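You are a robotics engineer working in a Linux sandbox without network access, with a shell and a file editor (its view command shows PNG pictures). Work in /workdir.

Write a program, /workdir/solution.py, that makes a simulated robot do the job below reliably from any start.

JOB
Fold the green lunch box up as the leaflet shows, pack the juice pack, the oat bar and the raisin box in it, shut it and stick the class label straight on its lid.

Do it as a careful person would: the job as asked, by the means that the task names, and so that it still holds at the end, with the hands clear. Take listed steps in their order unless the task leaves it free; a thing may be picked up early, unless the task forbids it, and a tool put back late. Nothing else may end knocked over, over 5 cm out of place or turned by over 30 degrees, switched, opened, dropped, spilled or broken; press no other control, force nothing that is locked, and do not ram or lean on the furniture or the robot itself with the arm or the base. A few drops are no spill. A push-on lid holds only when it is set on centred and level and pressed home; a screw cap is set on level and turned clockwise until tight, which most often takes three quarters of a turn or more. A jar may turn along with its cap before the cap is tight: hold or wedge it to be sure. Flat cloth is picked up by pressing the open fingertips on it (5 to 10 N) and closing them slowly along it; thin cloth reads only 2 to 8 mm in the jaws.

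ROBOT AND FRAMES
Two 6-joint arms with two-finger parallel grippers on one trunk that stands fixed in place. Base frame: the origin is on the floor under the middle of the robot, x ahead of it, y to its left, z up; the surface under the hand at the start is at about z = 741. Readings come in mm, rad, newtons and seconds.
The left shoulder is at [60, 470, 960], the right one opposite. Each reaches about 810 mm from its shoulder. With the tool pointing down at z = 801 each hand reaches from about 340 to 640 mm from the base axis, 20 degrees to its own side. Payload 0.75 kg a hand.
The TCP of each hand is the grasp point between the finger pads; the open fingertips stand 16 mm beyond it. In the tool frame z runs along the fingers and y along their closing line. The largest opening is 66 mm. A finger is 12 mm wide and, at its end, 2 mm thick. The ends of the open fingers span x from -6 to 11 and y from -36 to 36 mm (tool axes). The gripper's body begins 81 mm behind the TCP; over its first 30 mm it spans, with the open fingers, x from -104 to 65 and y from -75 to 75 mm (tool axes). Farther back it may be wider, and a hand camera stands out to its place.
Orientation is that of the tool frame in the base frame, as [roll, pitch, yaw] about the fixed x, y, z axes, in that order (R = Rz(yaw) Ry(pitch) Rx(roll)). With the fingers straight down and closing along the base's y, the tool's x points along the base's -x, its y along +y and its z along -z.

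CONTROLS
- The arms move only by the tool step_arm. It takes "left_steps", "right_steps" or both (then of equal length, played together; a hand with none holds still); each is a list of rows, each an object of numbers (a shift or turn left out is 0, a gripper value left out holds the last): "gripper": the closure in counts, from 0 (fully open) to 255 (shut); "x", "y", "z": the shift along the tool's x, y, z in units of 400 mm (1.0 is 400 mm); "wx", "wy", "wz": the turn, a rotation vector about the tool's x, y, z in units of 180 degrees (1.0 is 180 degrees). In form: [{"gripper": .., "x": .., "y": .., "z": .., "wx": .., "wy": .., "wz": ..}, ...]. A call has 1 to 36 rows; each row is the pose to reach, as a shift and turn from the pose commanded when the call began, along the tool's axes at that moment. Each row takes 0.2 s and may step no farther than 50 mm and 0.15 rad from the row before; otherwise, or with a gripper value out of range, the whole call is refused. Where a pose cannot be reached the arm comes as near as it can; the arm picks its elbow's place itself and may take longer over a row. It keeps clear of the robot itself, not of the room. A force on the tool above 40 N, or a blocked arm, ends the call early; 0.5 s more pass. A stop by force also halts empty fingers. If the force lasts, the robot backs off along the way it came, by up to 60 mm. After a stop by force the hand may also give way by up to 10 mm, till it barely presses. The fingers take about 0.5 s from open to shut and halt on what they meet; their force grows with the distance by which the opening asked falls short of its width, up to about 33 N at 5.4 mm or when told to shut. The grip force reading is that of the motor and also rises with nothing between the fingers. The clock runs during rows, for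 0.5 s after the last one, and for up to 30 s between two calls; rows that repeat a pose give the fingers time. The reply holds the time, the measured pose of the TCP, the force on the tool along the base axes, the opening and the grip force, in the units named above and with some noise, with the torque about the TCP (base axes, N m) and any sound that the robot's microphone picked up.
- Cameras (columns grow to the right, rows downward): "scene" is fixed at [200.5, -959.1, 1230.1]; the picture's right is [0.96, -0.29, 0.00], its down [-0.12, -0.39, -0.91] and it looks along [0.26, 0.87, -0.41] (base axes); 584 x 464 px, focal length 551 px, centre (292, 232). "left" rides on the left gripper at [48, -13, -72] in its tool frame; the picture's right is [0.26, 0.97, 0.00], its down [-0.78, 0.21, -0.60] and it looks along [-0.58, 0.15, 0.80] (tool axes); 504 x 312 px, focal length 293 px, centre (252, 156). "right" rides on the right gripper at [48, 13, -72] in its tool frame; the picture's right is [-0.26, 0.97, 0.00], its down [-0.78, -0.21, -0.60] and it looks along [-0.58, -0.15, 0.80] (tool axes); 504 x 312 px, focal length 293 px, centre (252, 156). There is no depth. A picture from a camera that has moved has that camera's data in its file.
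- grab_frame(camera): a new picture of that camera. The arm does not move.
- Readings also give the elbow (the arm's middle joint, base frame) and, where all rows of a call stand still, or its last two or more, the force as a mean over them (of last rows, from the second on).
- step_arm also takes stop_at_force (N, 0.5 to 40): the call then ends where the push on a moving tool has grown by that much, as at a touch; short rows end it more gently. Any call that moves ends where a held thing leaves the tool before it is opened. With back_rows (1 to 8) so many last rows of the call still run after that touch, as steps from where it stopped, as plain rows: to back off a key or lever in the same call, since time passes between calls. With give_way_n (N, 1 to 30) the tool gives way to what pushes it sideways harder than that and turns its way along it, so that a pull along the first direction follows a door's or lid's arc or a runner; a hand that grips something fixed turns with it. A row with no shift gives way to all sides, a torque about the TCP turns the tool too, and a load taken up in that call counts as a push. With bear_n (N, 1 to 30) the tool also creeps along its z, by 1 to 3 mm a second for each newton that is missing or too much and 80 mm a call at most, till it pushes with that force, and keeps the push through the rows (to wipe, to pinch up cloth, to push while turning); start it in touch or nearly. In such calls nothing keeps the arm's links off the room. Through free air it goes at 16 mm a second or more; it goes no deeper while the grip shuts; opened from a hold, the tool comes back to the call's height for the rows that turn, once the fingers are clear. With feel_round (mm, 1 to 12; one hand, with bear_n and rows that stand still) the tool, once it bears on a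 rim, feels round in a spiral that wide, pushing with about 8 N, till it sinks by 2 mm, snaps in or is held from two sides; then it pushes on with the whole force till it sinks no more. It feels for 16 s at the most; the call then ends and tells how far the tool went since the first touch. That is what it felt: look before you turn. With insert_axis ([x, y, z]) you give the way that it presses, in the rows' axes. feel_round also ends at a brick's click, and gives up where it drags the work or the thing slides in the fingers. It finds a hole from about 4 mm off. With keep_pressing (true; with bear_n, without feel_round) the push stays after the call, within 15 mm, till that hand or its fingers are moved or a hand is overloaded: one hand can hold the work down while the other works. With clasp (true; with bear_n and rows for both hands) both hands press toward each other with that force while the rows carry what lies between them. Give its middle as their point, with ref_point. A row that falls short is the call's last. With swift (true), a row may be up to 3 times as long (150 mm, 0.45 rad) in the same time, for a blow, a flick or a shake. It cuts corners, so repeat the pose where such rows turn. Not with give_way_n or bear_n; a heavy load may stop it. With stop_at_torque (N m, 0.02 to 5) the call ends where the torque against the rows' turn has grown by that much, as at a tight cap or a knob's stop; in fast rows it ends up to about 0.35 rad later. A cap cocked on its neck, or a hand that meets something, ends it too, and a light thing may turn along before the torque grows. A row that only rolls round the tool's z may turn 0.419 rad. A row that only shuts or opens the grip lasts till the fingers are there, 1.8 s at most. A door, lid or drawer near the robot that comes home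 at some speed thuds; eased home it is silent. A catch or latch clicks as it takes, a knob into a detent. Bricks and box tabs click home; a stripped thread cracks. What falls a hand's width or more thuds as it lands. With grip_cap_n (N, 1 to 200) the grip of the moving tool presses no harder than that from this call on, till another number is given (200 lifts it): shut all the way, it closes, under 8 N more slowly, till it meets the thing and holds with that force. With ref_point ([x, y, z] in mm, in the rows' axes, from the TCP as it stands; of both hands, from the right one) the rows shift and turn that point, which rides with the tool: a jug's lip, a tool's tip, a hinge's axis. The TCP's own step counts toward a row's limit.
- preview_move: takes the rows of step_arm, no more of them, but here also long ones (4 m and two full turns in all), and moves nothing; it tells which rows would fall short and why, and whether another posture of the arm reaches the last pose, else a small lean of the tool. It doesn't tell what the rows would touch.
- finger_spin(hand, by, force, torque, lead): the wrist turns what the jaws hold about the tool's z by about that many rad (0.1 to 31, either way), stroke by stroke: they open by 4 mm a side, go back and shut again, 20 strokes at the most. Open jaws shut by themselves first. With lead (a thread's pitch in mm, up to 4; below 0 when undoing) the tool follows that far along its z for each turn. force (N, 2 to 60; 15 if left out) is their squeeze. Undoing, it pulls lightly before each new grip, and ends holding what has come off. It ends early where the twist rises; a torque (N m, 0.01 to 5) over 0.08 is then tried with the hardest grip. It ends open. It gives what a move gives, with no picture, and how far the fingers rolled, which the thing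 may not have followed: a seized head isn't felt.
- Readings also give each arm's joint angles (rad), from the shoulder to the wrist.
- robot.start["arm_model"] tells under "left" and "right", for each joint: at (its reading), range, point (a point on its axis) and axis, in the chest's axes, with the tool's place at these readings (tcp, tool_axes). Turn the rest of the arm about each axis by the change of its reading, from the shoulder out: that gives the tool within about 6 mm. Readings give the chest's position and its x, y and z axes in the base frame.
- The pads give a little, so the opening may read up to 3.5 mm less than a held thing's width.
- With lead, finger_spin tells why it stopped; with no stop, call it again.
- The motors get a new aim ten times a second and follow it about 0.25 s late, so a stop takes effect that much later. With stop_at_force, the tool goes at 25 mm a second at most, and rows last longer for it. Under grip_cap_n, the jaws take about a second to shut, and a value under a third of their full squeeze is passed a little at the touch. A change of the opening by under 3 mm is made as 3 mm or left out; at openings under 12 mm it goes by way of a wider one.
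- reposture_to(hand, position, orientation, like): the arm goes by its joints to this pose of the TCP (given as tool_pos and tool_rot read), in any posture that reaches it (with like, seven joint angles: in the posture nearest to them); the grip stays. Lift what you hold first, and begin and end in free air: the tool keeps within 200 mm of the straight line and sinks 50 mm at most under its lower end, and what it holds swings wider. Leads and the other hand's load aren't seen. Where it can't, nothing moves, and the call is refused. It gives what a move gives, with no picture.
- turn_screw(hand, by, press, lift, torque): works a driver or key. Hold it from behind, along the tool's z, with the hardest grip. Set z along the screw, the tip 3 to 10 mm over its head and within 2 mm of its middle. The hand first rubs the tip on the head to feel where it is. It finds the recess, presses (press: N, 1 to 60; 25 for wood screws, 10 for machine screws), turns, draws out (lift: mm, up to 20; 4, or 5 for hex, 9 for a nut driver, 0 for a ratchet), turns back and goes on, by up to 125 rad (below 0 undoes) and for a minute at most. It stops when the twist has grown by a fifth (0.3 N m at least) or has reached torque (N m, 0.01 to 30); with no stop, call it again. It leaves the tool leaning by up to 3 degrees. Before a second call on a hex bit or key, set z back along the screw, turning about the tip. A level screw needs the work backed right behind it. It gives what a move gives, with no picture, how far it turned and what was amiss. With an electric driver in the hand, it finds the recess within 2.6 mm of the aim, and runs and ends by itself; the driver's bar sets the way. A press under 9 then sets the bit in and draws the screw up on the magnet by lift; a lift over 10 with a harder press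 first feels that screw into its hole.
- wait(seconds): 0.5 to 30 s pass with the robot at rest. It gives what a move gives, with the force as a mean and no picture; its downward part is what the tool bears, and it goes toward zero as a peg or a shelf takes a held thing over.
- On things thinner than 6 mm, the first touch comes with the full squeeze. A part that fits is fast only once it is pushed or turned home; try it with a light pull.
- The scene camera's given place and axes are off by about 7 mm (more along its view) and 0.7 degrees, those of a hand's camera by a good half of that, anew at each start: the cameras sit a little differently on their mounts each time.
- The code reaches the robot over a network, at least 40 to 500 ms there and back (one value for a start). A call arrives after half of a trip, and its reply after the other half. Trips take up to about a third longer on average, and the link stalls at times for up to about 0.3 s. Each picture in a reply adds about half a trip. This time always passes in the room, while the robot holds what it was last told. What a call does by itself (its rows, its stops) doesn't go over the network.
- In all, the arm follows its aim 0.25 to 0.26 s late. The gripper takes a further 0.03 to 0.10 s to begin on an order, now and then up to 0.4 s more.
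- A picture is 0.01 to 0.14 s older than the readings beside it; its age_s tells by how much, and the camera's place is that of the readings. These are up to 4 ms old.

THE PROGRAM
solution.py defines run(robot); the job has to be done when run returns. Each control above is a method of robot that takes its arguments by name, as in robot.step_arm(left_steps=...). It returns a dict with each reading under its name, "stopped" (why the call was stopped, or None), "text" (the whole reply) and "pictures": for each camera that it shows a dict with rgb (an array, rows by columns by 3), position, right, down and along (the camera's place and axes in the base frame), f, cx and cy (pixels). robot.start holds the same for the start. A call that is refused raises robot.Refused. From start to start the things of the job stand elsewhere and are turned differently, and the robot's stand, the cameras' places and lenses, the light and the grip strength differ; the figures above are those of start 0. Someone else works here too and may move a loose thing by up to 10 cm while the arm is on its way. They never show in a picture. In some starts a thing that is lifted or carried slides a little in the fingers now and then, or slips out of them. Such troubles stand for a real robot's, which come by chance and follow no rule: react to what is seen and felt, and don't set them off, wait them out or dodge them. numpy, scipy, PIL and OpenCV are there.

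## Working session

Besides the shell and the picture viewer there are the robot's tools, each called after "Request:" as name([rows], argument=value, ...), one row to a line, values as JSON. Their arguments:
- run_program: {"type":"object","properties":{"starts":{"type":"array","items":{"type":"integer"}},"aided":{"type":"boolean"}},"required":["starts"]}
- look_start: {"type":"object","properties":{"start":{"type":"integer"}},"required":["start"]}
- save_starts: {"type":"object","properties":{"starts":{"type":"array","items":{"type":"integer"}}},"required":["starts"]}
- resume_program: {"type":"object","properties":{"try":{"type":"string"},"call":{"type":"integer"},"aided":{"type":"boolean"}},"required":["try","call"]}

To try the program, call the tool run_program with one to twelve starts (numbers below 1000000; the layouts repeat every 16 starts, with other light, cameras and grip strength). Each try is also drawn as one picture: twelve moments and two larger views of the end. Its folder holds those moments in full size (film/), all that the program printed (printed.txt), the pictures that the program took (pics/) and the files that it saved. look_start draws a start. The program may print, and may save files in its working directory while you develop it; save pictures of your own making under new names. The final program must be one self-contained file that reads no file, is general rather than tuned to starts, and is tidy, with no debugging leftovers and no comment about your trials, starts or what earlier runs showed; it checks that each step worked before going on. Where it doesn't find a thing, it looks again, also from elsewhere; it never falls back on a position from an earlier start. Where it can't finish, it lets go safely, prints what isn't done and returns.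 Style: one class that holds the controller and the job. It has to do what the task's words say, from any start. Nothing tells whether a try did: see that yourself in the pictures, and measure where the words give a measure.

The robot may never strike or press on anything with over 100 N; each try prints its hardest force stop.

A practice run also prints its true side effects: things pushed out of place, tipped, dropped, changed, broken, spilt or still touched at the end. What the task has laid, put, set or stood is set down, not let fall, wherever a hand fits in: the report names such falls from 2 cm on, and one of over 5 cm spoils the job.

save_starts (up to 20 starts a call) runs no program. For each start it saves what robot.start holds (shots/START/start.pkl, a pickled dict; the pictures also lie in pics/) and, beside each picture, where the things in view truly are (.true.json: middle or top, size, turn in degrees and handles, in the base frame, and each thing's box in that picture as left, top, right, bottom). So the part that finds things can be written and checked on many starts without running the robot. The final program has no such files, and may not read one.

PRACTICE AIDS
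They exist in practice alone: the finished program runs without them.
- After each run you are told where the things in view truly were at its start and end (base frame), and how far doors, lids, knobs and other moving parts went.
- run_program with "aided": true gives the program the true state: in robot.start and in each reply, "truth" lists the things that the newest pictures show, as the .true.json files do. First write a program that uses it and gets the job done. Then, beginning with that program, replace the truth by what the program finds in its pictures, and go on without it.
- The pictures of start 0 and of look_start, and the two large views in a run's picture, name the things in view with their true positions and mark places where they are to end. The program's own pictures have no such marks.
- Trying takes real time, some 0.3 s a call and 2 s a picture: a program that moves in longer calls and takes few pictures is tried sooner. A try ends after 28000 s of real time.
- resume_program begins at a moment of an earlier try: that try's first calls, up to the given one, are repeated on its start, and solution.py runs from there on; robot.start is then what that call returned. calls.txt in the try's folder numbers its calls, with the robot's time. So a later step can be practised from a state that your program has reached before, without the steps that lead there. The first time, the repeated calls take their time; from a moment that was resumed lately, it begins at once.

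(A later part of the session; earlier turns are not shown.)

```bash
cd /workdir; awk '/lock left/{f=1} /lock right/{f=0} f' runs/101_start5/out.txt | cut -c1-120; cat dev/ed.py; cat dev/build.py; cat dev/mock.py; cat dev/mall.sh
```

```text
DO 298 t672 lock left wall l 22 1 @375 480 90 r315/88
  > 305 t678 w1.8 p0 box 4 -1 -1 0 lbe=80 lo=64 lt=5 li=5
  > 307 t682 w1.8 p0 box 2 1 0 0 lfe=88 lbe=88 lo=85 lt=41 li=15
  > 309 t683 w2.0 p8 box 2 1 0 0 lo=83 lt=51 li=8
  > 311 t684 w8.2 p8 box 2 1 0 0 lfe=92 lbe=94 lo=90 li=10
  > 313 t686 w13.8 p8 box 2 1 0 0 lbe=96 lt=56 li=13
  > 315 t687 w17.2 p8 box 2 1 0 0 lfe=94 lbe=98 lt=61 li=19
  > 317 t689 w25.8 p8 box 5 -0 0 0 lt=64 li=16
  > 319 t691 w32.5 p8 box 6 -0 0 0 lfe=91 lbe=96 lt=67 li=18
  > 321 t693 w36.5 p8 box 6 -0 0 0 lo=88 lt=70
  > 323 t695 w36.5 p8 box 6 1 0 0 lfe=93 lbe=99 li=23
  > 325 t699 w6.5 p8 box 9 -5 1 0 lfe=88 lbe=90 lo=86 lt=72 li=25
  > 329 t706 w62.2 p8 box 9 -7 1 0 lbe=88 lt=74 li=23
  > 331 t708 w62.2 p8 box 9 -7 1 0 ba=76 lt=71 li=33
  > 333 t709 w62.2 p8 box 8 -7 1 0 lt=65 li=50
  > 337 t714 w41.5 p8 box 2 -7 1 0 lo=88 lt=63 li=71
  > 339 t716 w34.8 p8 box 2 -9 0 0 lt=58 li=89
  > 341 t718 w8.0 p10 box 6 -9 0 0 ba=78 lbe=90 lo=90 li=122
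  > 343 t720 w13.8 p0 box -0 -15 0 0 lt=50
  > 345 t722 w8.0 p0 box 3 -14 0 1 fr=80 ba=80 lt=57
  > 347 t724 w8.0 p20 box 3 -15 0 0 lt=59
  > 350 t734 w8.2 p21 box 3 -15 0 0 lt=63 li=117
  > 352 t742 w9.0 p22 box 3 -16 0 0 ba=82 lfe=90 lt=65 li=114
  > 354 t751 w10.2 p23 box 3 -16 1 0 fr=82 lt=70 li=110
  > 356 t759 w13.0 p25 box 3 -16 1 0 lt=74 li=106
  > 358 t767 w15.8 p26 box 3 -16 1 0 lt=79 li=101
  ! 359 heard: click, click
  > 360 t776 w18.2 p27 box 3 -16 1 0 ba=83 lt=82 li=99
  > 362 t784 w21.0 p28 box 4 -16 0 0 fr=84 rbe=80
  > 364 t786 w41.0 p14 box 5 -15 0 0 fr=87 ba=87 rbe=83
obs51 370 sl ok 104/109 mv 16 0 fr:86 ba:86 lo:87 | d[0.6 0.5 2.8] -0.2 t0 lo=90 lt=81 li=98 rbe=83
  = 371 t789 w65.8 p0 box 1 0 0 0
obs52 374 sl ok 149/153 mv 1 0 rbe:82 | d[1.2 1.2 2.9] -0.2 t0 fl=0 rfe=83 ro=46 rt=1
import re,glob
def F(n): return glob.glob(f'/workdir/dev/src/{n}*.py')[0]
def sub(n,a,b):
    s=open(F(n)).read(); assert s.count(a)==1,(s.count(a),a); open(F(n),'w').write(s.replace(a,b))
def put(n,text):
    "replace (or append) whole methods"
    for m in re.split(r'(?m)(?<!@staticmethod\n)^(?=    (?:@staticmethod|def ))',text.strip('\n')+'\n'):
        if not m.strip(): continue
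        name=re.search(r'def (\w+)',m).group(1); m=m.rstrip('\n')+'\n\n'
        for f in sorted(glob.glob('/workdir/dev/src/*.py')):
            s=open(f).read(); k=find(name,s)
            if k: open(f,'w').write(s[:k.start()]+m+s[k.end():]); break
        else: open(F(n),'a').write(m)
def find(name,s): return re.search(r'(?ms)^(    @staticmethod\n)?    def %s\(.*?(?=^    (?:@|def |# ----)|^\S|\Z)'%name,s)
def drop(*names):
    for name in names:
        for f in glob.glob('/workdir/dev/src/*.py'):
            s=open(f).read(); k=find(name,s)
            if k: open(f,'w').write(s[:k.start()]+s[k.end():])
if __name__=='__main__':
    import sys
    for name in sys.argv[1:]:
        for f in glob.glob('/workdir/dev/src/*.py'):
            k=find(name,open(f).read())
            if k: print(k.group(0),end='')
def rep(a,b):
    "replace unique text anywhere"
    hits=[f for f in glob.glob('/workdir/dev/src/*.py') if a in open(f).read()]
    assert len(hits)==1 and open(hits[0]).read().count(a)==1,(hits,a)
    s=open(hits[0]).read(); open(hits[0],'w').write(s.replace(a,b))
# usage: build.py [try mark] < test.py
import sys,glob,pickle,base64,zlib
src=''.join(open(f).read() for f in sorted(glob.glob('/workdir/dev/src/*.py')))
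ck=''
if len(sys.argv)>2:
    d=min(glob.glob(f'/workdir/runs/{sys.argv[1]}*'),key=len); b=pickle.load(open(d+'/log.pkl','rb'))['ck'][sys.argv[2]]
    ck=base64.b85encode(zlib.compress(b)).decode(); print('resume',d.split('/')[-1],pickle.loads(b)['n'])
t=sys.stdin.read(); open('/workdir/dev/last_test.py','w').write(t)
s=src+'\nCKPT=%r\n'%ck+open('/workdir/dev/harness.py').read()+t
compile(s,'s','exec'); open('/workdir/solution.py','w').write(s)
# mock.py start... : runs solution.py's test on a kinematic stand-in (no physics, predictions are believed)
import sys,os,pickle,glob,json,time
D='/tmp/mock'+sys.argv[1]; os.makedirs(D,exist_ok=True); os.chdir(D)
def one(i):
    G={}; exec(compile(open(os.environ.get('SOL','/workdir/solution.py')).read(),'/workdir/solution.py','exec'),G); globals().update({k:v for k,v in G.items() if k not in('print','__builtins__')})
    J=G['LunchBoxJob']; T={}
    for f in glob.glob(f'/workdir/shots/{i}/pics/*.true.json'):
        for t in json.load(open(f))['things']: T[t['name']]=t
    TAB=[(-7,135),(31,279),(54,147),(14,157),(-1,120),(55,105),(12,164),(12,133),(52,226),(14,145),(54,136),(4,115),(15,194),(0,219),(-13,119),(12,211)]
    b0=[t for f in glob.glob(f'/workdir/shots/{i%16}/pics/*.true.json') for t in json.load(open(f))['things'] if t['name']=='green lunch box'][0]; b1=T['green lunch box']
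    BENCH=shift(vec(*b1['centre'])-1.5*Z)@turn(Z,TAB[i%16][0]+b1['yaw']-b0['yaw'])@shift(-TAB[i%16][1]*X); G['BENCH']=BENCH
    class R:
        class Refused(Exception): pass
        def __init__(s):
            s.start=pickle.load(open(f'/workdir/shots/{i}/start.pkl','rb')); s.start['truth']=list(T.values()); s.L=dict(s.start,text='t:',truth=[]); j=J(s); s.cmd=j.command; s.q=j.aim; s.pics=0
        def put(s,h):
            P=s.cmd[h]; s.L=dict(s.L,**{h+'_tool_pos':list(P[:3,3]),h+'_tool_rot':list(Rotation.from_matrix(P[:3,:3]).as_euler('xyz')),h+'_joint angles':np.insert(s.q[h]*JOINT_SIGN[h],2,0)}); return s.L
        def goto(s,h,P,near):
            s.cmd[h]=P; q=min((J.inverse(h,[P],b)[0] for b in(1,-1)),key=lambda q:norm(q-near)); s.q[h]=q-J.lag(q,0)
        def reposture_to(s,hand,position,orientation,like):
            P=shift(position);P[:3,:3]=Rotation.from_euler('xyz',orientation).as_matrix(); s.goto(hand,P,np.delete(like,2)*JOINT_SIGN[hand]); return s.put(hand)
        def step_arm(s,**k):
            for h in HANDS:
                B=s.cmd[h]
                for r in k.get(h+'_steps',[]):
                    P=B@shift(400*vec(r['x'],r['y'],r['z']))@turn(180*vec(r['wx'],r['wy'],r['wz']))
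                    if max(norm(P[:3,3]-s.cmd[h][:3,3])/50,norm(turn_between(P,s.cmd[h]))/8.59)>1+2*k.get('swift',0): raise s.Refused('row too long')
                    s.goto(h,P,s.q[h]); s.L['t']=round(s.L['t']+.2,1); s.L['text']='heard: click' if s.doing.startswith('lock') else 't:'; s.L[h+'_gripper_width']=max(8 if s.doing.startswith('lock') else next((v[0] for n,v in FOOD.items() if n in s.doing),s.min_w),66*(1-r['gripper']/255))
                s.put(h)
                p=apply(inv(BENCH),apply(J.links(h,s.q[h])[-1],TIP))
                if s.doing.startswith('feel') and p[2]<0 and p[0]>0 and p[1]>-640: s.L[h+'_joint angles']=np.insert(J.inverse(h,[shift(-p[2]*Z)@J.links(h,s.q[h])[-1]],1)[0]*JOINT_SIGN[h],2,0)
            return s.L
        min_w=2.2; doing=''
        def wait(s,**k): return s.L
        def grab_frame(s,camera): s.pics+=1; return dict(pictures=s.start['pictures'])
    def observe(s,views,*a,**k):
        s.quality=(1,1)
        if s.table is None: b=T['green lunch box']; s.state[:3]=vec(*b['centre'])-1.5*Z; s.state[YAW]=b['yaw']; s.got=1
        return True
    TH=pickle.load(open(f'/workdir/shots/{i}/things.pkl','rb'))
    def P(t): return shift(vec(*t['centre']))@turn(Z,t['yaw'])
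    TH.update({n:(corners(*np.outer(FOOD[n],(-.5,.5))),P(T[n])) for n in FOOD},feeder=(np.vstack([FEEDER,LABEL]),P(T['class label'])))
    seek=J.seek
    def seek2(s,n): s.had=dict(getattr(s,'had',{}),**s.things); seek(s,n)
    J.seek=seek2
    def give(s,n):
        if s.table is None: s.things[n]=SimpleNamespace(body=solid(TH[n][0],14),pose=TH[n][1])
        elif n not in s.things: s.things[n]=getattr(s,'had',{}).get(n) or SimpleNamespace(body=solid(TH[n][0],14),pose=TH[n][1])
        s.had=dict(getattr(s,'had',{}),**s.things); return True
    J.find_leaflet=lambda s,v:give(s,'leaflet'); J.find=lambda s,v,n,*a:give(s,n); J.glimpse=lambda s,v,n,*a:(1,s.had[n].pose if n in s.had else TH[n][1]); J.find_box=lambda s,v:s.observe(v)
    J.observe=observe; prep=J.prepare; cache={}
    J.prepare=lambda s,c,p: cache.get(c) or cache.setdefault(c,prep(s,c,p))
    r=R(); G['MOCK']=r
    if G['CKPT']:
        d=pickle.loads(zlib.decompress(base64.b85decode(G['CKPT']))); r.cmd=d['command']; r.q=d['aim']
        for h in HANDS: r.put(h)
        r.start=dict(r.L)
    t=time.time(); G['run'](r); o=open('out.txt').read().split('\n')
    print('START',i,'cpu',round(time.time()-t),'pics',r.pics); print('\n'.join(l for l in o if os.environ.get('V') or not l.startswith(('obs','  mv','  !'))))
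for i in sys.argv[1:]: one(int(i))
#!/bin/bash
# all stands on the mock; strokes/slides/asides
cd /workdir; cp solution.py /tmp/sol_mock.py; export SOL=/tmp/sol_mock.py; A=${@:-$(seq 0 15) 18 34 21 22 23 40 26 42 27 44 45 30 46 31}
printf '%s\n' $A | xargs -P2 -I{} sh -c 'OMP_NUM_THREADS=1 OPENBLAS_NUM_THREADS=1 python dev/mock.py {} > /tmp/mo_{}.txt 2>&1'
for i in $A; do f=/tmp/mo_$i.txt; echo -n "$i:$(grep -c ^DO $f)/$(grep -Ec 'slide box|drag box' $f)/$(grep -c 'DO.*aside' $f)$(grep -Eo '[A-Za-z]*(Setback|Error)\(.*' $f | tail -1) "; done; echo
```

```bash
cd /workdir/dev; cp -r src src_v3; cat > /tmp/e.py <<'E'
import sys; sys.path.insert(0,'/workdir/dev')
from ed import *
put('40','''
    def perform(self, *strokes, may_shift=True):
        """Makes one of the strokes, once the hand has seen from close by that its subject is still there."""
        for _ in range(5):
            stroke, hand, q, variant = self.get_ready(strokes, may_shift)
            if stroke.after:
                self.perform(stroke.after, may_shift=False)
                return self.perform(stroke._replace(after=None), may_shift=False)
            planned, opening = stroke.plan(**variant)['enter'][0]
            self.travel(hand, q, opening)
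            if self.recheck(stroke.subject):
                legs = stroke.plan(**variant)
                if norm(legs['enter'][0][0][:3, 3] - planned[:3, 3]) < 15:
                    self.tries[stroke.name] += 1
                    return stroke.act(legs, **variant)
        raise Setback(f'nothing stays in sight to {strokes[0].name}')

    def review(self, doubts=(), slide=6.0):
        """Looks what a stroke has done to the box, from more sides if the first look shows too little."""
        self.loosen(slide, 3.0)
        views = [self.snap(self.hand)]
        for attempt, side in enumerate((None, 60, -60, 20, -100, 100)):
            if attempt == 3:
                self.park(self.hand)
                self.find_box([self.snap('scene')])
            if attempt:
                middle = self.cloud(self.box_bodies()).mean(0)
                views.append(self.look(middle, apply(turn(Z, self.state[YAW] + side), vec(0, -0.7, 1)), 300))
            some = [self.snap('scene')] + views[-2:]
            if (attempt > 1 or sum(self.agreement(view, self.state, self.panels)[0] for view in some) > 100) and self.observe(some, doubts):
                return
        raise Setback('the box cannot be made out')
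''')
put('70','''
    def carry(self, pairs, may_shift=True):
        """Of pairs of strokes that take a thing and put it down, makes one. False if the thing is out of reach."""
        strokes = [put._replace(after=take) for take, put in pairs if self.choose(take._replace(moving=self.panels))]
        if strokes:
            self.perform(*strokes, may_shift=may_shift)
        return bool(strokes)

    def make_room(self):
        """Feels how far the table goes on beyond the food, and sets the food down there."""
        ways = {name: self.things[name].pose[:3, 3] - self.middle for name in FOOD if name in self.things}
        if ways and not self.tries['feel the table']:
            for aside in (0, 14, -14, 28, -28):
                any(self.feel_table(self.middle + (*polar(reach, bearing(sum(ways.values())) + aside), 0)) for reach in (620, 540))
        for name in sorted(ways, key=lambda name: -norm(ways[name])):
            self.tries[f'clear the {name} away'] += name not in self.done
            if name not in self.done and self.tries[f'clear the {name} away'] < 5:
                self.set_aside(name)
            self.done.add(name)
        self.done.add('room')
''')
rep('''            self.move(legs['enter'], stride=12)
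            found = any(bears(legs['enter'][-1], push) for push in (6, 12, 18))
''','''            self.move(legs['enter'][:2], stride=15)
            try:
                self.move(legs['enter'][2:], stride=5)
                found = any(bears(legs['enter'][-1], push) for push in (6, 12, 18))
            except Setback:
                found = True
''')
rep("for height in (70, 8, 0)])","for height in (70, 20, 0)])")
rep("enter=[self.at_tip(shift(height * Z) @ held, min(width + 26 + abs(skew), OPEN)) for height in (90, 35, 0)]","enter=[self.at_tip(held @ shift(-back * Z), min(width + 26 + abs(skew), OPEN)) for back in (90, 35, 0)]")
rep('''            self.load = [(self.things.pop(name).body, shift(TIP) @ inv(hold))]
            self.put_back = lambda: self.setting_aside(name, hand, pitch, taken_from)
''','''            self.load = Load(name, self.things.pop(name).body, shift(TIP) @ inv(hold), lambda: self.setting_aside(name, hand, pitch, taken_from))
''')
rep("self.load, self.things[name] = [], Simple","self.load, self.things[name] = None, Simple")
rep("self.load, self.put_back = [], None","self.load = None")
rep('''            bodies += self.finger_bodies(tool, opening) + [(body, tool @ pose) for body, pose in self.load if hand == self.hand]
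''','''            bodies += self.finger_bodies(tool, opening)
            if self.load and hand == self.hand:
                bodies.append((self.load.body, tool @ self.load.pose))
''')
rep('''

class Setback(''','''
# What the fingers hold, its pose in the tool frame, and a maker of the stroke that puts it down again.
Load = namedtuple('Load', 'name body pose put_back')


class Setback(''')
rep('''            self.load = [(solid(np.vstack([LABEL - 4 * Z, LABEL + 4 * Z])), shift(TIP) @ inv(self.hold_on_label(skew, flip)))]
            self.put_back = None
''','''            self.load = Load('label', block(vec(60, 80, 8)), shift(TIP) @ inv(self.hold_on_label(skew, flip)), lambda: self.sticking(hand, skew, flip))
''')
rep("            self.load = []\n            self.done.add('label')","            self.load = None\n            self.done.add('label')")
put('95','''
    def let_go(self):
        """Opens the fingers where they are and draws them back."""
        tool, opening = self.tool(), min(self.width() + 20, OPEN)
        if self.load and self.load.name in FOOD:
            self.things[self.load.name] = SimpleNamespace(body=self.load.body, pose=shift(self.under(tool) + 15 * Z))
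        self.load = None
        for way in (ORIGIN, 10 * Z - 30 * tool[:3, 2], 30 * Z - 70 * tool[:3, 2]):
            with contextlib.suppress(Setback):
                self.move([(shift(way) @ tool, opening)], stride=15, dwell=2, grip_cap_n=FULL_GRIP)

    def recover(self, setback):
        """Sets down what the hand still holds, frees the fingers, and looks at the box anew."""
        if self.load and not isinstance(setback, Slipped):
            with contextlib.suppress(Setback):
                self.perform(self.load.put_back(), may_shift=False)
        self.let_go()
        self.review(slide=20)
''')
rep("self.recover()","self.recover(setback)")
put('60','''
    def righting(self):
        """Nudges the back wall upright by the flap. While it leans out, its ears stand in the way of the side walls."""
        def plan(lean, **place):
            at, now = self.across('back', **place), self.angle('back')
            return dict(enter=[at(polar(radius, now), lean, OPEN) for radius in (260, 192)],
                        push=[at(polar(192, angle), lean, OPEN, OUTER) for angle in (now, 96)],
                        leave=[at(polar(radius, 86), lean, OPEN) for radius in (192, 260)])

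        def act(legs, **_):
            self.move(legs['enter'], stride=15)
            self.move(legs['push'], stride=5)
            self.wait(SETTING_TIME)
            self.move(legs['leave'], stride=5)
            self.expect({'back': 85}, 15)

        return Stroke('right the back wall', plan, act, choices(lean=(85, 60, 110), pitch=(0, 30, -30), flip=(1, -1)), self.carried_by('back'))

    def tray_strokes(self):
        """The strokes that can come next in folding the tray."""
        if self.angle('back') < 40:
            if self.angle('front') < 72:
                return [self.raising_front()] if self.angle('front') > 19 else [self.raising_by(f'{side} front ear') for side in self.most_bent_first('front ear')]
            ears = [f'{side} back ear' for side in SIDES]
            return [self.raising_by(ear) for ear in ears if self.angle(ear) > max(map(self.angle, ears)) - 6]
        strokes = []
        for side in SIDES:
            ears = [name for name in (f'{side} front ear', f'{side} back ear') if self.angle(name) < 52]
            if ears:
                strokes += map(self.turning_ear, ears)
            elif self.angle(f'{side} outer') < 33:
                strokes.append(self.heeling(side) if self.angle(f'{side} outer') < 15 else self.creasing(side))
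        return strokes or [self.rolling(side) for side in SIDES if side not in self.done]
''')
rep('''            if self.angle('front') < 72:
                return [self.raising_front()] if self.angle('front') > 19 else [self.raising_by(f'{side} front ear') for side in self.most_bent_first('front ear')]
            ears = [f'{side} back ear' for side in SIDES]
            return [self.raising_by(ear) for ear in ears if self.angle(ear) > max(map(self.angle, ears)) - 6]
''','''            if 19 < self.angle('front') < 72:
                return [self.raising_front()]
            wall = 'front' if self.angle('front') < 72 else 'back'
            ears = sorted((f'{side} {wall} ear' for side in SIDES), key=self.angle, reverse=True)
            return [self.raising_by(ear) for ear in ears if wall == 'front' or self.angle(ear) > self.angle(ears[0]) - 6]
''')
rep('''            def pushing(slope, out):
                tip = vec(-4, 63.5) + polar(out, 180 + slope)
                return at(tip, 88, 4 - tip[0], INNER)

            return dict(legs, swap=[at(vec(-33, 64), 77, 7, OUTER), at(vec(-40, 63.5), 102, 7, INNER), at(vec(-40, 63), 102, 62, INNER),
                                    at(vec(-40, 59), 84, 62, INNER), at(vec(-40, 52), 86, 62, INNER)],
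                        push=[pushing(22, 40), pushing(40, 44), pushing(55, 46)],
''','''            def pushing(slope, out):
                tip = vec(-4, 63.5) + polar(out, 180 + slope)
                return at(tip, 88, 4 - tip[0], INNER)

            if curled:
                now = self.angle(names[0])
                legs = dict(enter=[at(polar(48, now - 14) + polar(back, now - 15), now - 20, OPEN, OUTER) for back in (90, 0)],
                            swap=[at(polar(48, angle - 2), angle - 20, 52, OUTER) for angle in (now, 75, 88)])
            else:
                legs['swap'] = [at(vec(-33, 64), 77, 7, OUTER), at(vec(-40, 63.5), 102, 7, INNER), at(vec(-40, 63), 102, 62, INNER),
                                at(vec(-40, 59), 84, 62, INNER), at(vec(-40, 52), 86, 62, INNER)]
            return dict(legs, push=[pushing(22, 40), pushing(40, 44), pushing(55, 46)],
''')
rep('''        x, inner = SIDES[side], names[-1]
''','''        x, inner = SIDES[side], names[-1]
        curled = self.angle(names[1]) + self.angle(inner) > 45
''')
s=open(F('60')).read()
a=s.index("        def act(legs, **_):\n            clicks = self.clicks"); b=s.index("    def tray_strokes")
s=s[:a]+'''        def act(legs, **_):
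            clicks = self.clicks
            try:
                self.roll(legs)
            except Setback:
                self.let_go()
            if self.clicks < clicks + 2:
                self.review([([name], 0, most) for name, most in zip(names, (95, 85, 125))] + [(['back'], 60, 92)], slide=20)
            if self.clicks >= clicks + 2 or curled and self.angle(names[0]) > 84:
                self.done.add(side)
                self.state = self.bent(self.locked_creases())
                self.review(slide=15)

        return Stroke(f'lock the {side} wall', plan, act, choices(pitch=(22, 26), flip=(x, -x)), names + ['front'],
                      after=self.righting() if self.angle('back') < 82 and not self.locked_creases() else None)

    def roll(self, legs):
        """Runs the legs that roll a side wall in, till both of its tabs have clicked."""
        clicks = self.clicks
        self.move(legs['enter'], stride=12)
        if 'grip' in legs:
            held = sum(opening == 0 for _, opening in legs['lead'])
            self.move(legs['grip'], stride=8, dwell=2)
            if not self.holds_card():
                raise Setback('the fingers missed the wall')
            self.move(legs['lead'][:held])
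            self.insist(legs['lead'][held - 1:held + 3], push=8, dwell=1)
            self.bear_down(legs['lead'][held + 3:], 14, stride=3.5, swing=5, dwell=1)
        self.bear_down(legs['swap'] + legs['push'], 14, stride=3.5, swing=5, dwell=1)
        self.insist(legs['squeeze'], stride=8, dwell=3, push=10)
        for _ in range(6):
            if self.width() > 10:
                self.wait(5)
        if 6 < self.width() < 10:
            self.insist(legs['regrip'], dwell=2)
            self.insist(legs['regrip'][-1:], dwell=3, push=20)
            for i, (pose, _) in enumerate(legs['lean']):
                latched = self.clicks >= clicks + 2
                self.insist([(pose, 0)], swing=0.1, push=21 + 1.2 * i)
                if latched:
                    break
            self.insist([(pose, self.width() + 20)], dwell=3, push=self.push / 2)
        self.insist(legs['leave'])

    def holds_card(self):
        return 1.0 < self.width() < 5.0

    def locked_creases(self):
        """The creases that the locked walls hold fast, with their angles."""
        return {f'{side} {part}' if part in SIDE_PANELS else part: angle for side in self.done & set(SIDES) for part, angle in LOCKED.items()}

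'''+s[b:]
open(F('60'),'w').write(s)
rep("if not 1.0 < self.width() < 5.0:","if not self.holds_card():")
rep("INNER, OUTER = 1, -1\n","LOCKED = {'front': 89, 'back': 89, 'front ear': 90, 'back ear': 90, 'outer': 90, 'top': 81, 'inner': 98}\nINNER, OUTER = 1, -1\n")
rep('''bend, bend / 2)
''','''bend, bend / 2)
        doubt[[self.panels[name].index for name in self.locked_creases()]] = 0
''')
rep('''                self.state = self.bent(self.locked_creases())
''','''                self.state = self.bent(self.locked_creases())
                free = 1 - self.direction(*self.locked_creases())
                self.covariance = self.covariance * np.outer(free, free) + np.diag(1 - free)
''')
E
python3 /tmp/e.py; grep -n "put_back\|self.load" src/* | cut -c1-150 | head -30; sed -i "s/'done','tries','packed','middle','on_table')/'done','tries','packed','middle','on_table')/" harness.py; python3 - <<'E'
s=open('/workdir/dev/harness.py').read()
s=s.replace("s.__dict__.update(d)\n","s.__dict__.update(d); s.load=None\n")
s=s.replace("for k in KEEP if hasattr(s,k)}","for k in KEEP if hasattr(s,k) and k!='load'}")
s=s.replace("in('lift','fold','lock','shut'): s.S","in('lift','fold','lock','shut','right'): s.S")
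s=s.replace("s.state[YAW]-bearing(d))))\n                if MOCK","s.state[YAW]-bearing(d))))\n                if MOCK")
open('/workdir/dev/harness.py','w').write(s)
E
python3 build.py 101_start13 end <<'E'
def test(j):
    j.watch=('lock',)
    j.review([([n],0,m) for n,m in zip(('left outer','left top','left inner'),(95,85,125))]+[(['back'],60,92)],slide=20)
    j.fold()
E
```

```text
src/00_head.py:211:Load = namedtuple('Load', 'name body pose put_back')
src/00_head.py:235:        self.load = None
src/20_world.py:84:            if self.load and hand == self.hand:
src/20_world.py:85:                bodies.append((self.load.body, tool @ self.load.pose))
src/40_plan.py:42:        opening = self.opening[hand] if self.load else opening
src/60_fold.py:329:        if self.load and not isinstance(setback, Slipped):
src/60_fold.py:331:                self.perform(self.load.put_back(), may_shift=False)
src/70_pack.py:27:            self.load = Load(name, self.things.pop(name).body, shift(TIP) @ inv(hold), lambda: self.setting_aside(name, hand, pitch,
src/70_pack.py:77:        self.load, self.things[name] = None, SimpleNamespace(body=block(FOOD[name]), pose=pose)
src/90_label.py:23:            self.load = Load('label', block(vec(60, 80, 8)), shift(TIP) @ inv(self.hold_on_label(skew, flip)), lambda: self.stickin
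src/90_label.py:50:            self.load = None
src/95_job.py:6:        if self.load and self.load.name in FOOD:
src/95_job.py:7:            self.things[self.load.name] = SimpleNamespace(body=self.load.body, pose=shift(self.under(tool) + 15 * Z))
src/95_job.py:8:        self.load = None
resume 101_start13 526
```

Request:
resume_program(try="101_start13", call=526, aided=true)

```text
start 13: the program ran to its end; ended at 1482 s after 113 calls; force stops 0; side effects: none; picture: runs/102_start13/film.png
truly, at the start (base frame, mm): green lunch box middle [417.0, -10.0, 735.0], turned 72.0 degrees; juice pack middle [352.0, -359.0, 749.0], turned -95.0 degrees; green lunch box inside top [413.0, -9.0, 737.0], turned 72.0 degrees; oat bar middle [495.0, -327.0, 742.0], turned 31.0 degrees; raisin box middle [261.0, -193.0, 743.0], turned 53.0 degrees; class label middle [493.0, 400.0, 809.0], turned -64.0 degrees; green lunch box back wall middle [337.0, 15.0, 735.0], turned to -0.0 degrees (shut 90.0, open 0.0); green lunch box right back ear middle [375.0, 127.0, 735.0], turned to 0.0 degrees (shut 90.0, open 0.0); green lunch box right lid wing middle [292.0, 143.0, 735.0], turned to 0.0 degrees (shut 90.0, open 0.0); green lunch box lid middle [260.0, 40.0, 735.0], turned to -0.0 degrees (shut 90.0, open 0.0); green lunch box right outer wall middle [455.0, 111.0, 735.0], turned to -0.0 degrees (shut 90.0, open 0.0); green lunch box right wall top middle [465.0, 142.0, 735.0], turned to 0.0 degrees (shut 90.0, open 0.0); green lunch box tuck flap middle [186.0, 63.0, 735.0], turned to -0.0 degrees (shut 90.0, open 0.0); green lunch box right inner wall middle [475.0, 172.0, 735.0], turned to 0.0 degrees (shut 90.0, open 0.0); green lunch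 box left back ear middle [303.0, -99.0, 735.0], turned to 0.0 degrees (shut 90.0, open 0.0); green lunch box left lid wing middle [227.0, -63.0, 735.0], turned to 0.0 degrees (shut 90.0, open 0.0)
truly, at the end (base frame, mm): green lunch box middle [382.0, -139.0, 735.0], turned -130.0 degrees; juice pack middle [352.0, -362.0, 749.0], turned -94.0 degrees; green lunch box inside top [386.0, -141.0, 737.0], turned -130.0 degrees; raisin box middle [243.0, -182.0, 743.0], turned 67.0 degrees; class label middle [493.0, 400.0, 809.0], turned -64.0 degrees; green lunch box right lid wing middle [361.0, -261.0, 846.0], turned to 1.0 degrees (shut 90.0, open 0.0); green lunch box tuck flap middle [434.0, -181.0, 923.0], turned to 0.0 degrees (shut 90.0, open 0.0); green lunch box right wall top middle [322.0, -212.0, 794.0], turned to 78.2 degrees (shut 90.0, open 0.0); green lunch box lid middle [430.0, -178.0, 846.0], turned to 0.5 degrees (shut 90.0, open 0.0); green lunch box right inner wall middle [324.0, -209.0, 766.0], turned to 101.0 degrees (shut 90.0, open 0.0); green lunch box right front ear middle [297.0, -192.0, 764.0], turned to 89.5 degrees (shut 90.0, open 0.0); green lunch box right outer wall middle [320.0, -215.0, 765.0], turned to 89.6 degrees (shut 90.0, open 0.0); green lunch box right back ear middle [347.0, -233.0, 765.0], turned to 89.5 degrees (shut 90.0, open 0.0); green lunch box front wall middle [340.0, -104.0, 764.0], turned to 87.3 degrees (shut 90.0, open 0.0); green lunch box back wall middle [426.0, -175.0, 764.0], turned to 85.8 degrees (shut 90.0, open 0.0); green lunch box left lid wing middle [499.0, -95.0, 846.0], turned to 0.3 degrees (shut 90.0, open 0.0)
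truly, parts that move: green lunch box back wall turns from 90 (shut) to 0 (open) degrees: -0 at the start, -0.1 to 140.3 on the way, 85.8 at the end; green lunch box right back ear turns from 90 (shut) to 0 (open) degrees: 0 at the start, -6.7 to 121.9 on the way, 89.5 at the end; green lunch box right lid wing turns from 90 (shut) to 0 (open) degrees: 0 at the start, 0 to 1.2 on the way, 1 at the end; green lunch box lid turns from 90 (shut) to 0 (open) degrees: -0 at the start, -0.9 to 1.8 on the way, 0.5 at the end; green lunch box right outer wall turns from 90 (shut) to 0 (open) degrees: -0 at the start, -4.3 to 91 on the way, 89.6 at the end; green lunch box right wall top turns from 90 (shut) to 0 (open) degrees: 0 at the start, 0 to 79.6 on the way, 78.2 at the end; green lunch box tuck flap turns from 90 (shut) to 0 (open) degrees: -0 at the start, -0 to -0 on the way, 0 at the end; green lunch box right inner wall turns from 90 (shut) to 0 (open) degrees: 0 at the start, 0 to 123.3 on the way, 101 at the end
```

```bash
cd /workdir/dev; ./o.sh zzz
```

```text
# 102_start13
obs0 530 srr ok 111/126 mv 0 -0 fr:88 lbe:68 lo:51 lt:44 li:45 rfe:82 | d[-0.8  1.6  1.6] -0.1 t0 fr=87 lid=-1 ro=44 rt=1
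obs1 535 sr ok 58/74 mv 0 0  | d[-0.6  1.9  1.6] -0.4 t0 fr=87 li=67 ro=44 rt=1
DO 531 t1277 slide box r [88 88] 28 0 -1 @491 -61 -42 r594/-85
obs2 543 sr ok 92/137 mv 9 0 ba:66 lbe:65 lt:49 li:48 ro:44 | d[-3.8 -7.8  1.5] 0.5 t0 lo=49 li=66 rbe=71 rt=1
obs3 547 sr ok 96/135 mv 1 -1 li:50 | d[-4.8 -7.9  1.5] 1.0 t0 ba=67 lbe=68 lt=36 li=66 lw=0 rbe=71
DO 544 t1299 right back wall r 85 0 1 @417 -188 -132 r455/-170
obs4 552 sr ok 135/148 mv 41 4 ba:78 lo:46 lt:45 li:52 | d[-2.2  0.9  1.5] 0.2 t0 fr=86 ba=76 lid=1 lbe=71 li=66 rbe=72
  = 554 t1324 w66.0 p0 box -2 1 0 0 fr=86 ba=76 lfe=85 lbe=71 lo=49 lt=36 li=66 rfe=84 rbe=72 ro=44
obs5 557 sr ok 142/151 mv 1 -0 rbe:70 | d[-0.8  1.1  1.5] 0.4 t0 fr=86 ba=76 lid=1 lbe=71 rbe=72 rt=1 ri=1
DO 554 t1331 lock right wall r 22 1 @391 -155 -128 r457/-172
DO 554 t1331 lock right wall r 22 1 @391 -155 -128 r457/-172
  > 561 t1338 w1.8 p0 box -1 3 0 0 ba=72 rfe=86 rbe=79 ro=64 rt=5 ri=5
  > 563 t1342 w1.8 p0 box 1 2 0 0 rfe=90 rbe=91 ro=90 rt=19 ri=30
  > 565 t1344 w1.8 p8 box 1 2 0 0 rt=21
  > 567 t1345 w8.4 p8 box -1 2 -1 0 rt=30
  > 569 t1347 w13.8 p8 box -2 3 -1 0 rbe=94 rt=42
  > 571 t1349 w17.1 p8 box -2 3 -1 0 rt=50
  > 573 t1351 w25.8 p8 box -4 1 -1 0 rbe=96 rt=53 ri=28
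  > 575 t1353 w32.4 p8 box -4 1 -1 0 rt=56
  > 577 t1355 w36.3 p8 box -4 1 -1 0 rbe=98 rt=60 ri=31
  > 579 t1358 w36.3 p8 box -5 2 -1 0 rbe=100 rt=64
  > 581 t1362 w6.3 p8 box -2 -6 -1 0 rbe=89 ro=86 rt=68
  > 583 t1364 w6.6 p8 box -1 -7 -1 0 ri=35
  > 585 t1366 w6.6 p3 box -2 -6 -1 0 ri=30
  > 587 t1371 w61.8 p3 box -1 -7 -1 0 rfe=88 rbe=87 ro=83
  > 589 t1373 w61.8 p3 box -1 -7 -1 0 rbe=89 rt=66 ri=35
  > 591 t1375 w61.8 p3 box -1 -7 -1 0 rbe=88 ro=84 rt=57 ri=55
  > 593 t1377 w45.0 p3 box 2 -7 -1 0 rbe=92 ro=88 rt=59 ri=58
  > 595 t1380 w42.3 p3 box -1 -7 -1 0 rbe=90 rt=53 ri=81
  ! 596 stopped in row 4 (right hand): the held thing left the tool
  > 597 t1383 w33.6 p0 box -1 -7 0 0 rt=46 ri=100
  > 601 t1387 w19.2 p10 box -3 -9 0 0 ba=74 ri=116
  > 604 t1395 w16.2 p0 box -1 -15 0 0 ba=78 ro=90 ri=123
  > 606 t1397 w8.4 p0 box -7 -13 0 1 rt=56
  > 608 t1399 w8.1 p20 box -7 -14 0 0 rt=58
  > 611 t1409 w8.4 p21 box -7 -14 0 0 ba=81 rt=61 ri=118
  > 613 t1418 w9.0 p22 box -7 -14 0 0 rt=63 ri=116
  > 615 t1426 w10.2 p23 box -7 -14 0 0 rfe=90 rt=66 ri=114
  > 617 t1434 w12.6 p25 box -7 -14 -1 0 rt=69 ri=111
  > 619 t1442 w15.3 p26 box -8 -14 -1 0 rt=73 ri=107
  > 621 t1451 w17.7 p27 box -7 -15 -1 0 ba=83 rt=79 ri=101
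  ! 622 heard: click, click
  > 627 t1470 w43.2 p15 box -7 -17 -2 0 ba=86
obs6 636 srr ok 154/176 mv 16 -1 lfe:87 | d[-0.9 -1.6  1.5] -0.2 t0 fr=87 ba=86 lid=0 lfe=85 rt=78 ri=101
  = 638 t1480 w66.0 p0 box -1 -2 0 0
  = 639 t1480 w66.0 p0 box -1 -2 0 0
== MARK end 639 t 1479.7 cpu 20
```

```bash
cd /workdir/dev; cat > /tmp/e.py <<'E'
import sys; sys.path.insert(0,'/workdir/dev')
from ed import *
put('60','''
    def righting(self):
        """Sets the back wall upright by an ear. While it leans out, its ears stand too high for the side walls to close over them."""
        def plan(side, lean, flip):
            name = f'{side} back ear'
            ways = self.there_and_back(lambda angle: self.pose_of(name, {'back': angle}), [[self.angle('back')], [93]], [[86]])
            return self.ear_legs(name, lean, flip, ways)

        def act(legs, **_):
            self.lead(legs, push=5)
            self.expect({'back': 83}, 15)

        return Stroke('right the back wall', plan, act, choices(lean=(32, 45, 22), side=list(SIDES), flip=(1, -1)),
                      [f'{side} {part}' for side in SIDES for part in ('back ear', 'inner')])

    def ear_legs(self, name, lean, flip, ways):
        """The legs of a grip on a standing ear, with the hand leaning away from its wall."""
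        x, y = self.panels[name].out[0], self.panels[self.panels[name].parent].out[1]
        edge = np.interp(lean, (0, 40), (131, 145)) * x, np.interp(lean, (0, 40), (103.5, 95.5)) * y
        return self.grip_legs(name, edge, y * (90 - x * lean), flip, *ways, depth=20)
''')
rep('''            edge = np.interp(lean, (0, 40), (131, 145)) * x, np.interp(lean, (0, 40), (103.5, 95.5)) * y
            return self.grip_legs(name, edge, y * (90 - x * lean), flip, *ways, depth=20)
''','''            return self.ear_legs(name, lean, flip, ways)
''')
rep('''        wall = self.panels[name].parent
        x, y = self.panels[name].out[0], self.panels[wall].out[1]
''','''        wall, x = self.panels[name].parent, self.panels[name].out[0]
''')
s=open('/workdir/dev/harness.py').read()
s=s.replace("        def spy(st):\n","        def spy(st):\n            if hasattr(st.act,'spied'): return st\n").replace("            return st._replace(act=act)\n        return super().perform","            act.spied=1; return st._replace(act=act)\n        return super().perform")
open('/workdir/dev/harness.py','w').write(s)
E
python3 /tmp/e.py; python3 build.py 102_start13 end <<'E'
def test(j):
    j.watch=('lock',)
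    j.fold()
E
```

```text
resume 102_start13 639
```

Request:
resume_program(try="102_start13", call=639, aided=true)

```text
start 13: the program ran to its end; ended at 1559 s after 43 calls; force stops 1, the hardest at 50 N; side effects: none; picture: runs/103_start13/film.png
truly, at the start (base frame, mm): green lunch box middle [417.0, -10.0, 735.0], turned 72.0 degrees; juice pack middle [352.0, -359.0, 749.0], turned -95.0 degrees; green lunch box inside top [413.0, -9.0, 737.0], turned 72.0 degrees; oat bar middle [495.0, -327.0, 742.0], turned 31.0 degrees; raisin box middle [261.0, -193.0, 743.0], turned 53.0 degrees; class label middle [493.0, 400.0, 809.0], turned -64.0 degrees; green lunch box back wall middle [337.0, 15.0, 735.0], turned to -0.0 degrees (shut 90.0, open 0.0); green lunch box right back ear middle [375.0, 127.0, 735.0], turned to 0.0 degrees (shut 90.0, open 0.0); green lunch box right lid wing middle [292.0, 143.0, 735.0], turned to 0.0 degrees (shut 90.0, open 0.0); green lunch box lid middle [260.0, 40.0, 735.0], turned to -0.0 degrees (shut 90.0, open 0.0); green lunch box right outer wall middle [455.0, 111.0, 735.0], turned to -0.0 degrees (shut 90.0, open 0.0); green lunch box right wall top middle [465.0, 142.0, 735.0], turned to 0.0 degrees (shut 90.0, open 0.0); green lunch box tuck flap middle [186.0, 63.0, 735.0], turned to -0.0 degrees (shut 90.0, open 0.0); green lunch box right inner wall middle [475.0, 172.0, 735.0], turned to 0.0 degrees (shut 90.0, open 0.0); green lunch box left back ear middle [303.0, -99.0, 735.0], turned to 0.0 degrees (shut 90.0, open 0.0); green lunch box left lid wing middle [227.0, -63.0, 735.0], turned to 0.0 degrees (shut 90.0, open 0.0)
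truly, at the end (base frame, mm): juice pack middle [352.0, -362.0, 749.0], turned -94.0 degrees; oat bar middle [495.0, -327.0, 742.0], turned 31.0 degrees; raisin box middle [239.0, -187.0, 743.0], turned 59.0 degrees; class label middle [493.0, 400.0, 809.0], turned -64.0 degrees; green lunch box left lid wing middle [437.0, -47.0, 846.0], turned to 0.3 degrees (shut 90.0, open 0.0); green lunch box left inner wall middle [393.0, -11.0, 799.0], turned to 66.7 degrees (shut 90.0, open 0.0); green lunch box left wall top middle [409.0, 9.0, 784.0], turned to 37.7 degrees (shut 90.0, open 0.0); green lunch box tuck flap middle [373.0, -134.0, 923.0], turned to 0.0 degrees (shut 90.0, open 0.0); green lunch box left front ear middle [361.0, -2.0, 763.0], turned to 85.9 degrees (shut 90.0, open 0.0); green lunch box left outer wall middle [397.0, -5.0, 758.0], turned to 50.8 degrees (shut 90.0, open 0.0); green lunch box lid middle [371.0, -133.0, 846.0], turned to 0.3 degrees (shut 90.0, open 0.0); green lunch box front wall middle [282.0, -63.0, 764.0], turned to 89.4 degrees (shut 90.0, open 0.0); green lunch box back wall middle [368.0, -131.0, 764.0], turned to 87.8 degrees (shut 90.0, open 0.0); green lunch box right wall top middle [266.0, -172.0, 794.0], turned to 78.1 degrees (shut 90.0, open 0.0); green lunch box right lid wing middle [303.0, -217.0, 846.0], turned to 1.0 degrees (shut 90.0, open 0.0); green lunch box right inner wall middle [269.0, -169.0, 766.0], turned to 101.0 degrees (shut 90.0, open 0.0)
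truly, parts that move: green lunch box back wall turns from 90 (shut) to 0 (open) degrees: -0 at the start, -0 to 87.8 on the way, 87.8 at the end; green lunch box right back ear turns from 90 (shut) to 0 (open) degrees: 0 at the start, 0 to 99.7 on the way, 89.5 at the end; green lunch box right lid wing turns from 90 (shut) to 0 (open) degrees: 0 at the start, 0 to 1.1 on the way, 1 at the end; green lunch box lid turns from 90 (shut) to 0 (open) degrees: -0 at the start, -0.8 to 1.8 on the way, 0.3 at the end; green lunch box right outer wall turns from 90 (shut) to 0 (open) degrees: -0 at the start, -0 to 90.5 on the way, 89.6 at the end; green lunch box right wall top turns from 90 (shut) to 0 (open) degrees: 0 at the start, 0 to 79.6 on the way, 78.1 at the end; green lunch box tuck flap turns from 90 (shut) to 0 (open) degrees: -0 at the start, -0 to -0 on the way, 0 at the end; green lunch box right inner wall turns from 90 (shut) to 0 (open) degrees: 0 at the start, 0 to 123.3 on the way, 101 at the end
```

```bash
cd /workdir/dev; ./o.sh zzz
```

```text
# 103_start13
obs0 642 sr ok 65/73 mv 1 0 lbe:74 | d[-1.2 -0.4  1.6] -0.3 t0 fr=87 ba=86 lid=0 fl=0 li=66 rt=78 ri=101
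DO 639 t1499 slide box r [88 88] 28 0 -1 @382 -140 -130 r461/-175
obs1 650 sr ok 90/97 mv 1 0 lbe:78 lo:41 li:55 | d[-2.5 -0.1  1.6] -0.3 t0 li=66 rt=78 ri=101
obs2 655 sl ok 90/104 mv 0 -0  | d[-2.9 -0.3  1.5] -0.1 t0 fl=0 lbe=81 lt=36 li=66
DO 651 t1525 lock left wall l 22 -1 @341 -61 -130 r601/-68
  > 657 t1529 w66.0 p0 box -3 -0 0 0 fr=89 ba=86 lfe=85 lbe=81 lo=40 lt=36 li=66 rfe=90 rbe=90 ro=90 rt=78 ri=101
  > 661 t1535 w51.9 p0 box 18 1 1 0 lbe=84 lo=53 lt=38
  > 663 t1538 w51.9 p0 box 24 2 2 0 lfe=87 lo=58 lt=41 li=73
  > 665 t1540 w45.0 p0 box 27 6 1 0 lbe=88 lt=35 li=85
  > 669 t1544 w42.9 p10 box 28 8 1 0 lfe=88
  > 671 t1545 w42.9 p14 box 28 8 1 0 lbe=90 lt=34 li=86
  ! 672 stopped in row 3 (left hand): the force on the tool passed its limit at 50 N (the readings are from after the 
  > 673 t1547 w42.0 p0 box 29 8 1 0 lfe=87 lt=36 li=84
  > 675 t1549 w61.8 p0 box 38 10 2 0 lbe=86 lt=38 li=81
  > 677 t1552 w61.8 p0 box 38 10 2 0 lo=51 li=67
obs3 680 sl ok 114/122 mv 40 1 lo:49 li:63 | d[-0.9 -0.4  1.5] 0.4 t0 lbe=85 lo=51 lt=38 li=67 rt=78
  = 682 t1554 w61.8 p0 box -1 -0 0 0
== MARK end 682 t 1554.1 cpu 21
```

```bash
cd /workdir/dev; cat > /tmp/e.py <<'E'
import sys; sys.path.insert(0,'/workdir/dev')
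from ed import *
rep('''                now = self.angle(names[0])
                legs = dict(enter=[at(polar(48, now - 14) + polar(back, now - 15), now - 20, OPEN, OUTER) for back in (90, 0)],
                            swap=[at(polar(48, angle - 2), angle - 20, 52, OUTER) for angle in (now, 75, 88)])
''','''                out = 58 * cos(self.angle(names[0])) - 46
                legs = dict(enter=[at(vec(out + more, height), 88, OPEN, INNER) for more, height in ((6, 140), (6, 80), (1, 66), (0, 61))],
                            drag=[at(vec(way, 61 + (way - out) / 4), 88, OPEN, INNER) for way in np.linspace(out, -44, 5)], swap=[])
''')
rep('''        self.bear_down(legs['swap'] + legs['push']''','''        else:
            self.insist(legs['drag'], stride=3.5, push=10, dwell=1)
        self.bear_down(legs['swap'] + legs['push']''')
E
python3 /tmp/e.py; python3 build.py 103_start13 s651 <<'E'
def test(j):
    j.watch=('lock',)
    j.fold()
E
```

```text
resume 103_start13 651
```

Request:
resume_program(try="103_start13", call=651, aided=true)

```text
start 13: the program ran to its end; ended at 1560 s after 33 calls; force stops 1, the hardest at 41 N; side effects: none; picture: runs/104_start13/film.png
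truly, at the start (base frame, mm): green lunch box middle [417.0, -10.0, 735.0], turned 72.0 degrees; juice pack middle [352.0, -359.0, 749.0], turned -95.0 degrees; green lunch box inside top [413.0, -9.0, 737.0], turned 72.0 degrees; oat bar middle [495.0, -327.0, 742.0], turned 31.0 degrees; raisin box middle [261.0, -193.0, 743.0], turned 53.0 degrees; class label middle [493.0, 400.0, 809.0], turned -64.0 degrees; green lunch box back wall middle [337.0, 15.0, 735.0], turned to -0.0 degrees (shut 90.0, open 0.0); green lunch box right back ear middle [375.0, 127.0, 735.0], turned to 0.0 degrees (shut 90.0, open 0.0); green lunch box right lid wing middle [292.0, 143.0, 735.0], turned to 0.0 degrees (shut 90.0, open 0.0); green lunch box lid middle [260.0, 40.0, 735.0], turned to -0.0 degrees (shut 90.0, open 0.0); green lunch box right outer wall middle [455.0, 111.0, 735.0], turned to -0.0 degrees (shut 90.0, open 0.0); green lunch box right wall top middle [465.0, 142.0, 735.0], turned to 0.0 degrees (shut 90.0, open 0.0); green lunch box tuck flap middle [186.0, 63.0, 735.0], turned to -0.0 degrees (shut 90.0, open 0.0); green lunch box right inner wall middle [475.0, 172.0, 735.0], turned to 0.0 degrees (shut 90.0, open 0.0); green lunch box left back ear middle [303.0, -99.0, 735.0], turned to 0.0 degrees (shut 90.0, open 0.0); green lunch box left lid wing middle [227.0, -63.0, 735.0], turned to 0.0 degrees (shut 90.0, open 0.0)
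truly, at the end (base frame, mm): green lunch box middle [329.0, -97.0, 735.0], turned -130.0 degrees; juice pack middle [352.0, -362.0, 749.0], turned -94.0 degrees; oat bar middle [495.0, -327.0, 742.0], turned 31.0 degrees; raisin box middle [238.0, -187.0, 743.0], turned 59.0 degrees; class label middle [493.0, 400.0, 809.0], turned -64.0 degrees; green lunch box left lid wing middle [443.0, -52.0, 846.0], turned to 0.3 degrees (shut 90.0, open 0.0); green lunch box left inner wall middle [405.0, -7.0, 797.0], turned to 66.7 degrees (shut 90.0, open 0.0); green lunch box left wall top middle [421.0, 11.0, 778.0], turned to 37.7 degrees (shut 90.0, open 0.0); green lunch box tuck flap middle [375.0, -136.0, 923.0], turned to 0.0 degrees (shut 90.0, open 0.0); green lunch box left front ear middle [368.0, -4.0, 763.0], turned to 85.3 degrees (shut 90.0, open 0.0); green lunch box left outer wall middle [407.0, -6.0, 755.0], turned to 42.9 degrees (shut 90.0, open 0.0); green lunch box lid middle [373.0, -135.0, 846.0], turned to 0.3 degrees (shut 90.0, open 0.0); green lunch box front wall middle [288.0, -62.0, 764.0], turned to 89.4 degrees (shut 90.0, open 0.0); green lunch box back wall middle [371.0, -133.0, 764.0], turned to 88.0 degrees (shut 90.0, open 0.0); green lunch box right wall top middle [268.0, -170.0, 794.0], turned to 78.1 degrees (shut 90.0, open 0.0); green lunch box right lid wing middle [303.0, -217.0, 846.0], turned to 1.0 degrees (shut 90.0, open 0.0)
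truly, parts that move: green lunch box back wall turns from 90 (shut) to 0 (open) degrees: -0 at the start, -0 to 88 on the way, 88 at the end; green lunch box right back ear turns from 90 (shut) to 0 (open) degrees: 0 at the start, 0 to 0 on the way, 0 at the end; green lunch box right lid wing turns from 90 (shut) to 0 (open) degrees: 0 at the start, 0 to 1 on the way, 1 at the end; green lunch box lid turns from 90 (shut) to 0 (open) degrees: -0 at the start, -0 to 0.5 on the way, 0.3 at the end; green lunch box right outer wall turns from 90 (shut) to 0 (open) degrees: -0 at the start, -0 to 89.6 on the way, 89.6 at the end; green lunch box right wall top turns from 90 (shut) to 0 (open) degrees: 0 at the start, 0 to 78.2 on the way, 78.1 at the end; green lunch box tuck flap turns from 90 (shut) to 0 (open) degrees: -0 at the start, -0 to -0 on the way, 0 at the end; green lunch box right inner wall turns from 90 (shut) to 0 (open) degrees: 0 at the start, 0 to 101 on the way, 101 at the end
```

```bash
cd /workdir/dev; ./o.sh zzz
```

```text
# 104_start13
obs0 655 sl ok 110/114 mv 1 -0 lo:38 lt:38 li:64 | d[-1.7 -0.3  1.6] -0.2 t0 lfe=85 lbe=81 lo=40 lt=36 li=66 rt=78
DO 651 t1525 lock left wall l 22 -1 @342 -60 -130 r601/-68
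  > 657 t1529 w66.0 p0 box -1 0 0 0 fr=89 ba=87 lfe=85 lbe=81 lo=39 lt=43 li=80 rfe=90 rbe=90 ro=90 rt=78 ri=101
  > 661 t1532 w65.7 p10 box -2 1 0 0 lbe=86 lo=41
  > 665 t1537 w65.7 p10 box 24 6 0 0 lbe=88
  ! 674 stopped in row 4 (left hand): the force on the tool passed its limit at 41 N (the readings are from after the 
  > 677 t1550 w54.3 p0 box 36 13 0 0 lbe=83 lo=43
  > 679 t1552 w54.3 p0 box 36 13 0 0 lt=38 li=67
obs1 682 sl ok 112/114 mv 41 -1 lo:41 li:67 | d[-1.8 -0.7  1.6] 0.4 t0 fr=89 lbe=83 lo=43 rt=78
  = 684 t1555 w54.3 p0 box -2 -1 0 0
== MARK end 684 t 1554.6 cpu 5
```

```bash
cd /workdir/dev; cat > /tmp/e.py <<'E'
import sys; sys.path.insert(0,'/workdir/dev')
from ed import *
s=open(F('60')).read()
a=s.index("            if curled:\n"); b=s.index("                        squeeze=[")
s=s[:a]+'''            return dict(legs, swap=[at(vec(-33, 64), 77, 7, OUTER), at(vec(-40, 63.5), 102, 7, INNER), at(vec(-40, 63), 102, 62, INNER),
                                    at(vec(-40, 59), 84, 62, INNER), at(vec(-40, 52), 86, 62, INNER)],
                        push=[pushing(22, 40), pushing(40, 44), pushing(55, 46)],
                        rock=[at(vec(-3.4, 18), lean, 0) for lean in (106, 90)],
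'''+s[b:]
open(F('60'),'w').write(s)
rep("        curled = self.angle(names[1]) + self.angle(inner) > 45\n","")
rep("or curled and self.angle(names[0]) > 84:","or self.clicks > clicks and self.angle(names[0]) > 84:")
put('60','''
    def roll(self, legs):
        """Runs the legs that roll a side wall in, till both of its tabs have clicked."""
        clicks, held = self.clicks, sum(opening == 0 for _, opening in legs['lead'])
        self.move(legs['enter'], stride=12)
        self.move(legs['grip'], stride=8, dwell=2)
        if not self.holds_card():
            raise Setback('the fingers missed the wall')
        self.move(legs['lead'][:held])
        self.insist(legs['lead'][held - 1:held + 3], push=8, dwell=1)
        self.bear_down(legs['lead'][held + 3:] + legs['swap'] + legs['push'], 14, stride=3.5, swing=5, dwell=1)
        self.insist(legs['squeeze'], stride=8, dwell=3, push=10)
        for push in (10, 16, 22, 22):
            if self.width() > 10:
                self.insist(legs['rock'], swing=2, dwell=5, push=push)
        if 6 < self.width() < 10:
            self.insist(legs['regrip'], dwell=2)
            self.insist(legs['regrip'][-1:], dwell=3, push=20)
            for i, (pose, _) in enumerate(legs['lean']):
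                latched = self.clicks >= clicks + 2
                self.insist([(pose, 0)], swing=0.1, push=21 + 1.2 * i)
                if latched:
                    break
            self.insist([(pose, self.width() + 20)], dwell=3, push=self.push / 2)
        self.insist(legs['leave'])
''')
E
python3 /tmp/e.py; python3 build.py 101_start13 s450 <<'E'
def test(j):
    j.watch=('lock',)
    j.perform(j.rolling('left')._replace(after=None))
E
```

```text
resume 101_start13 450
```

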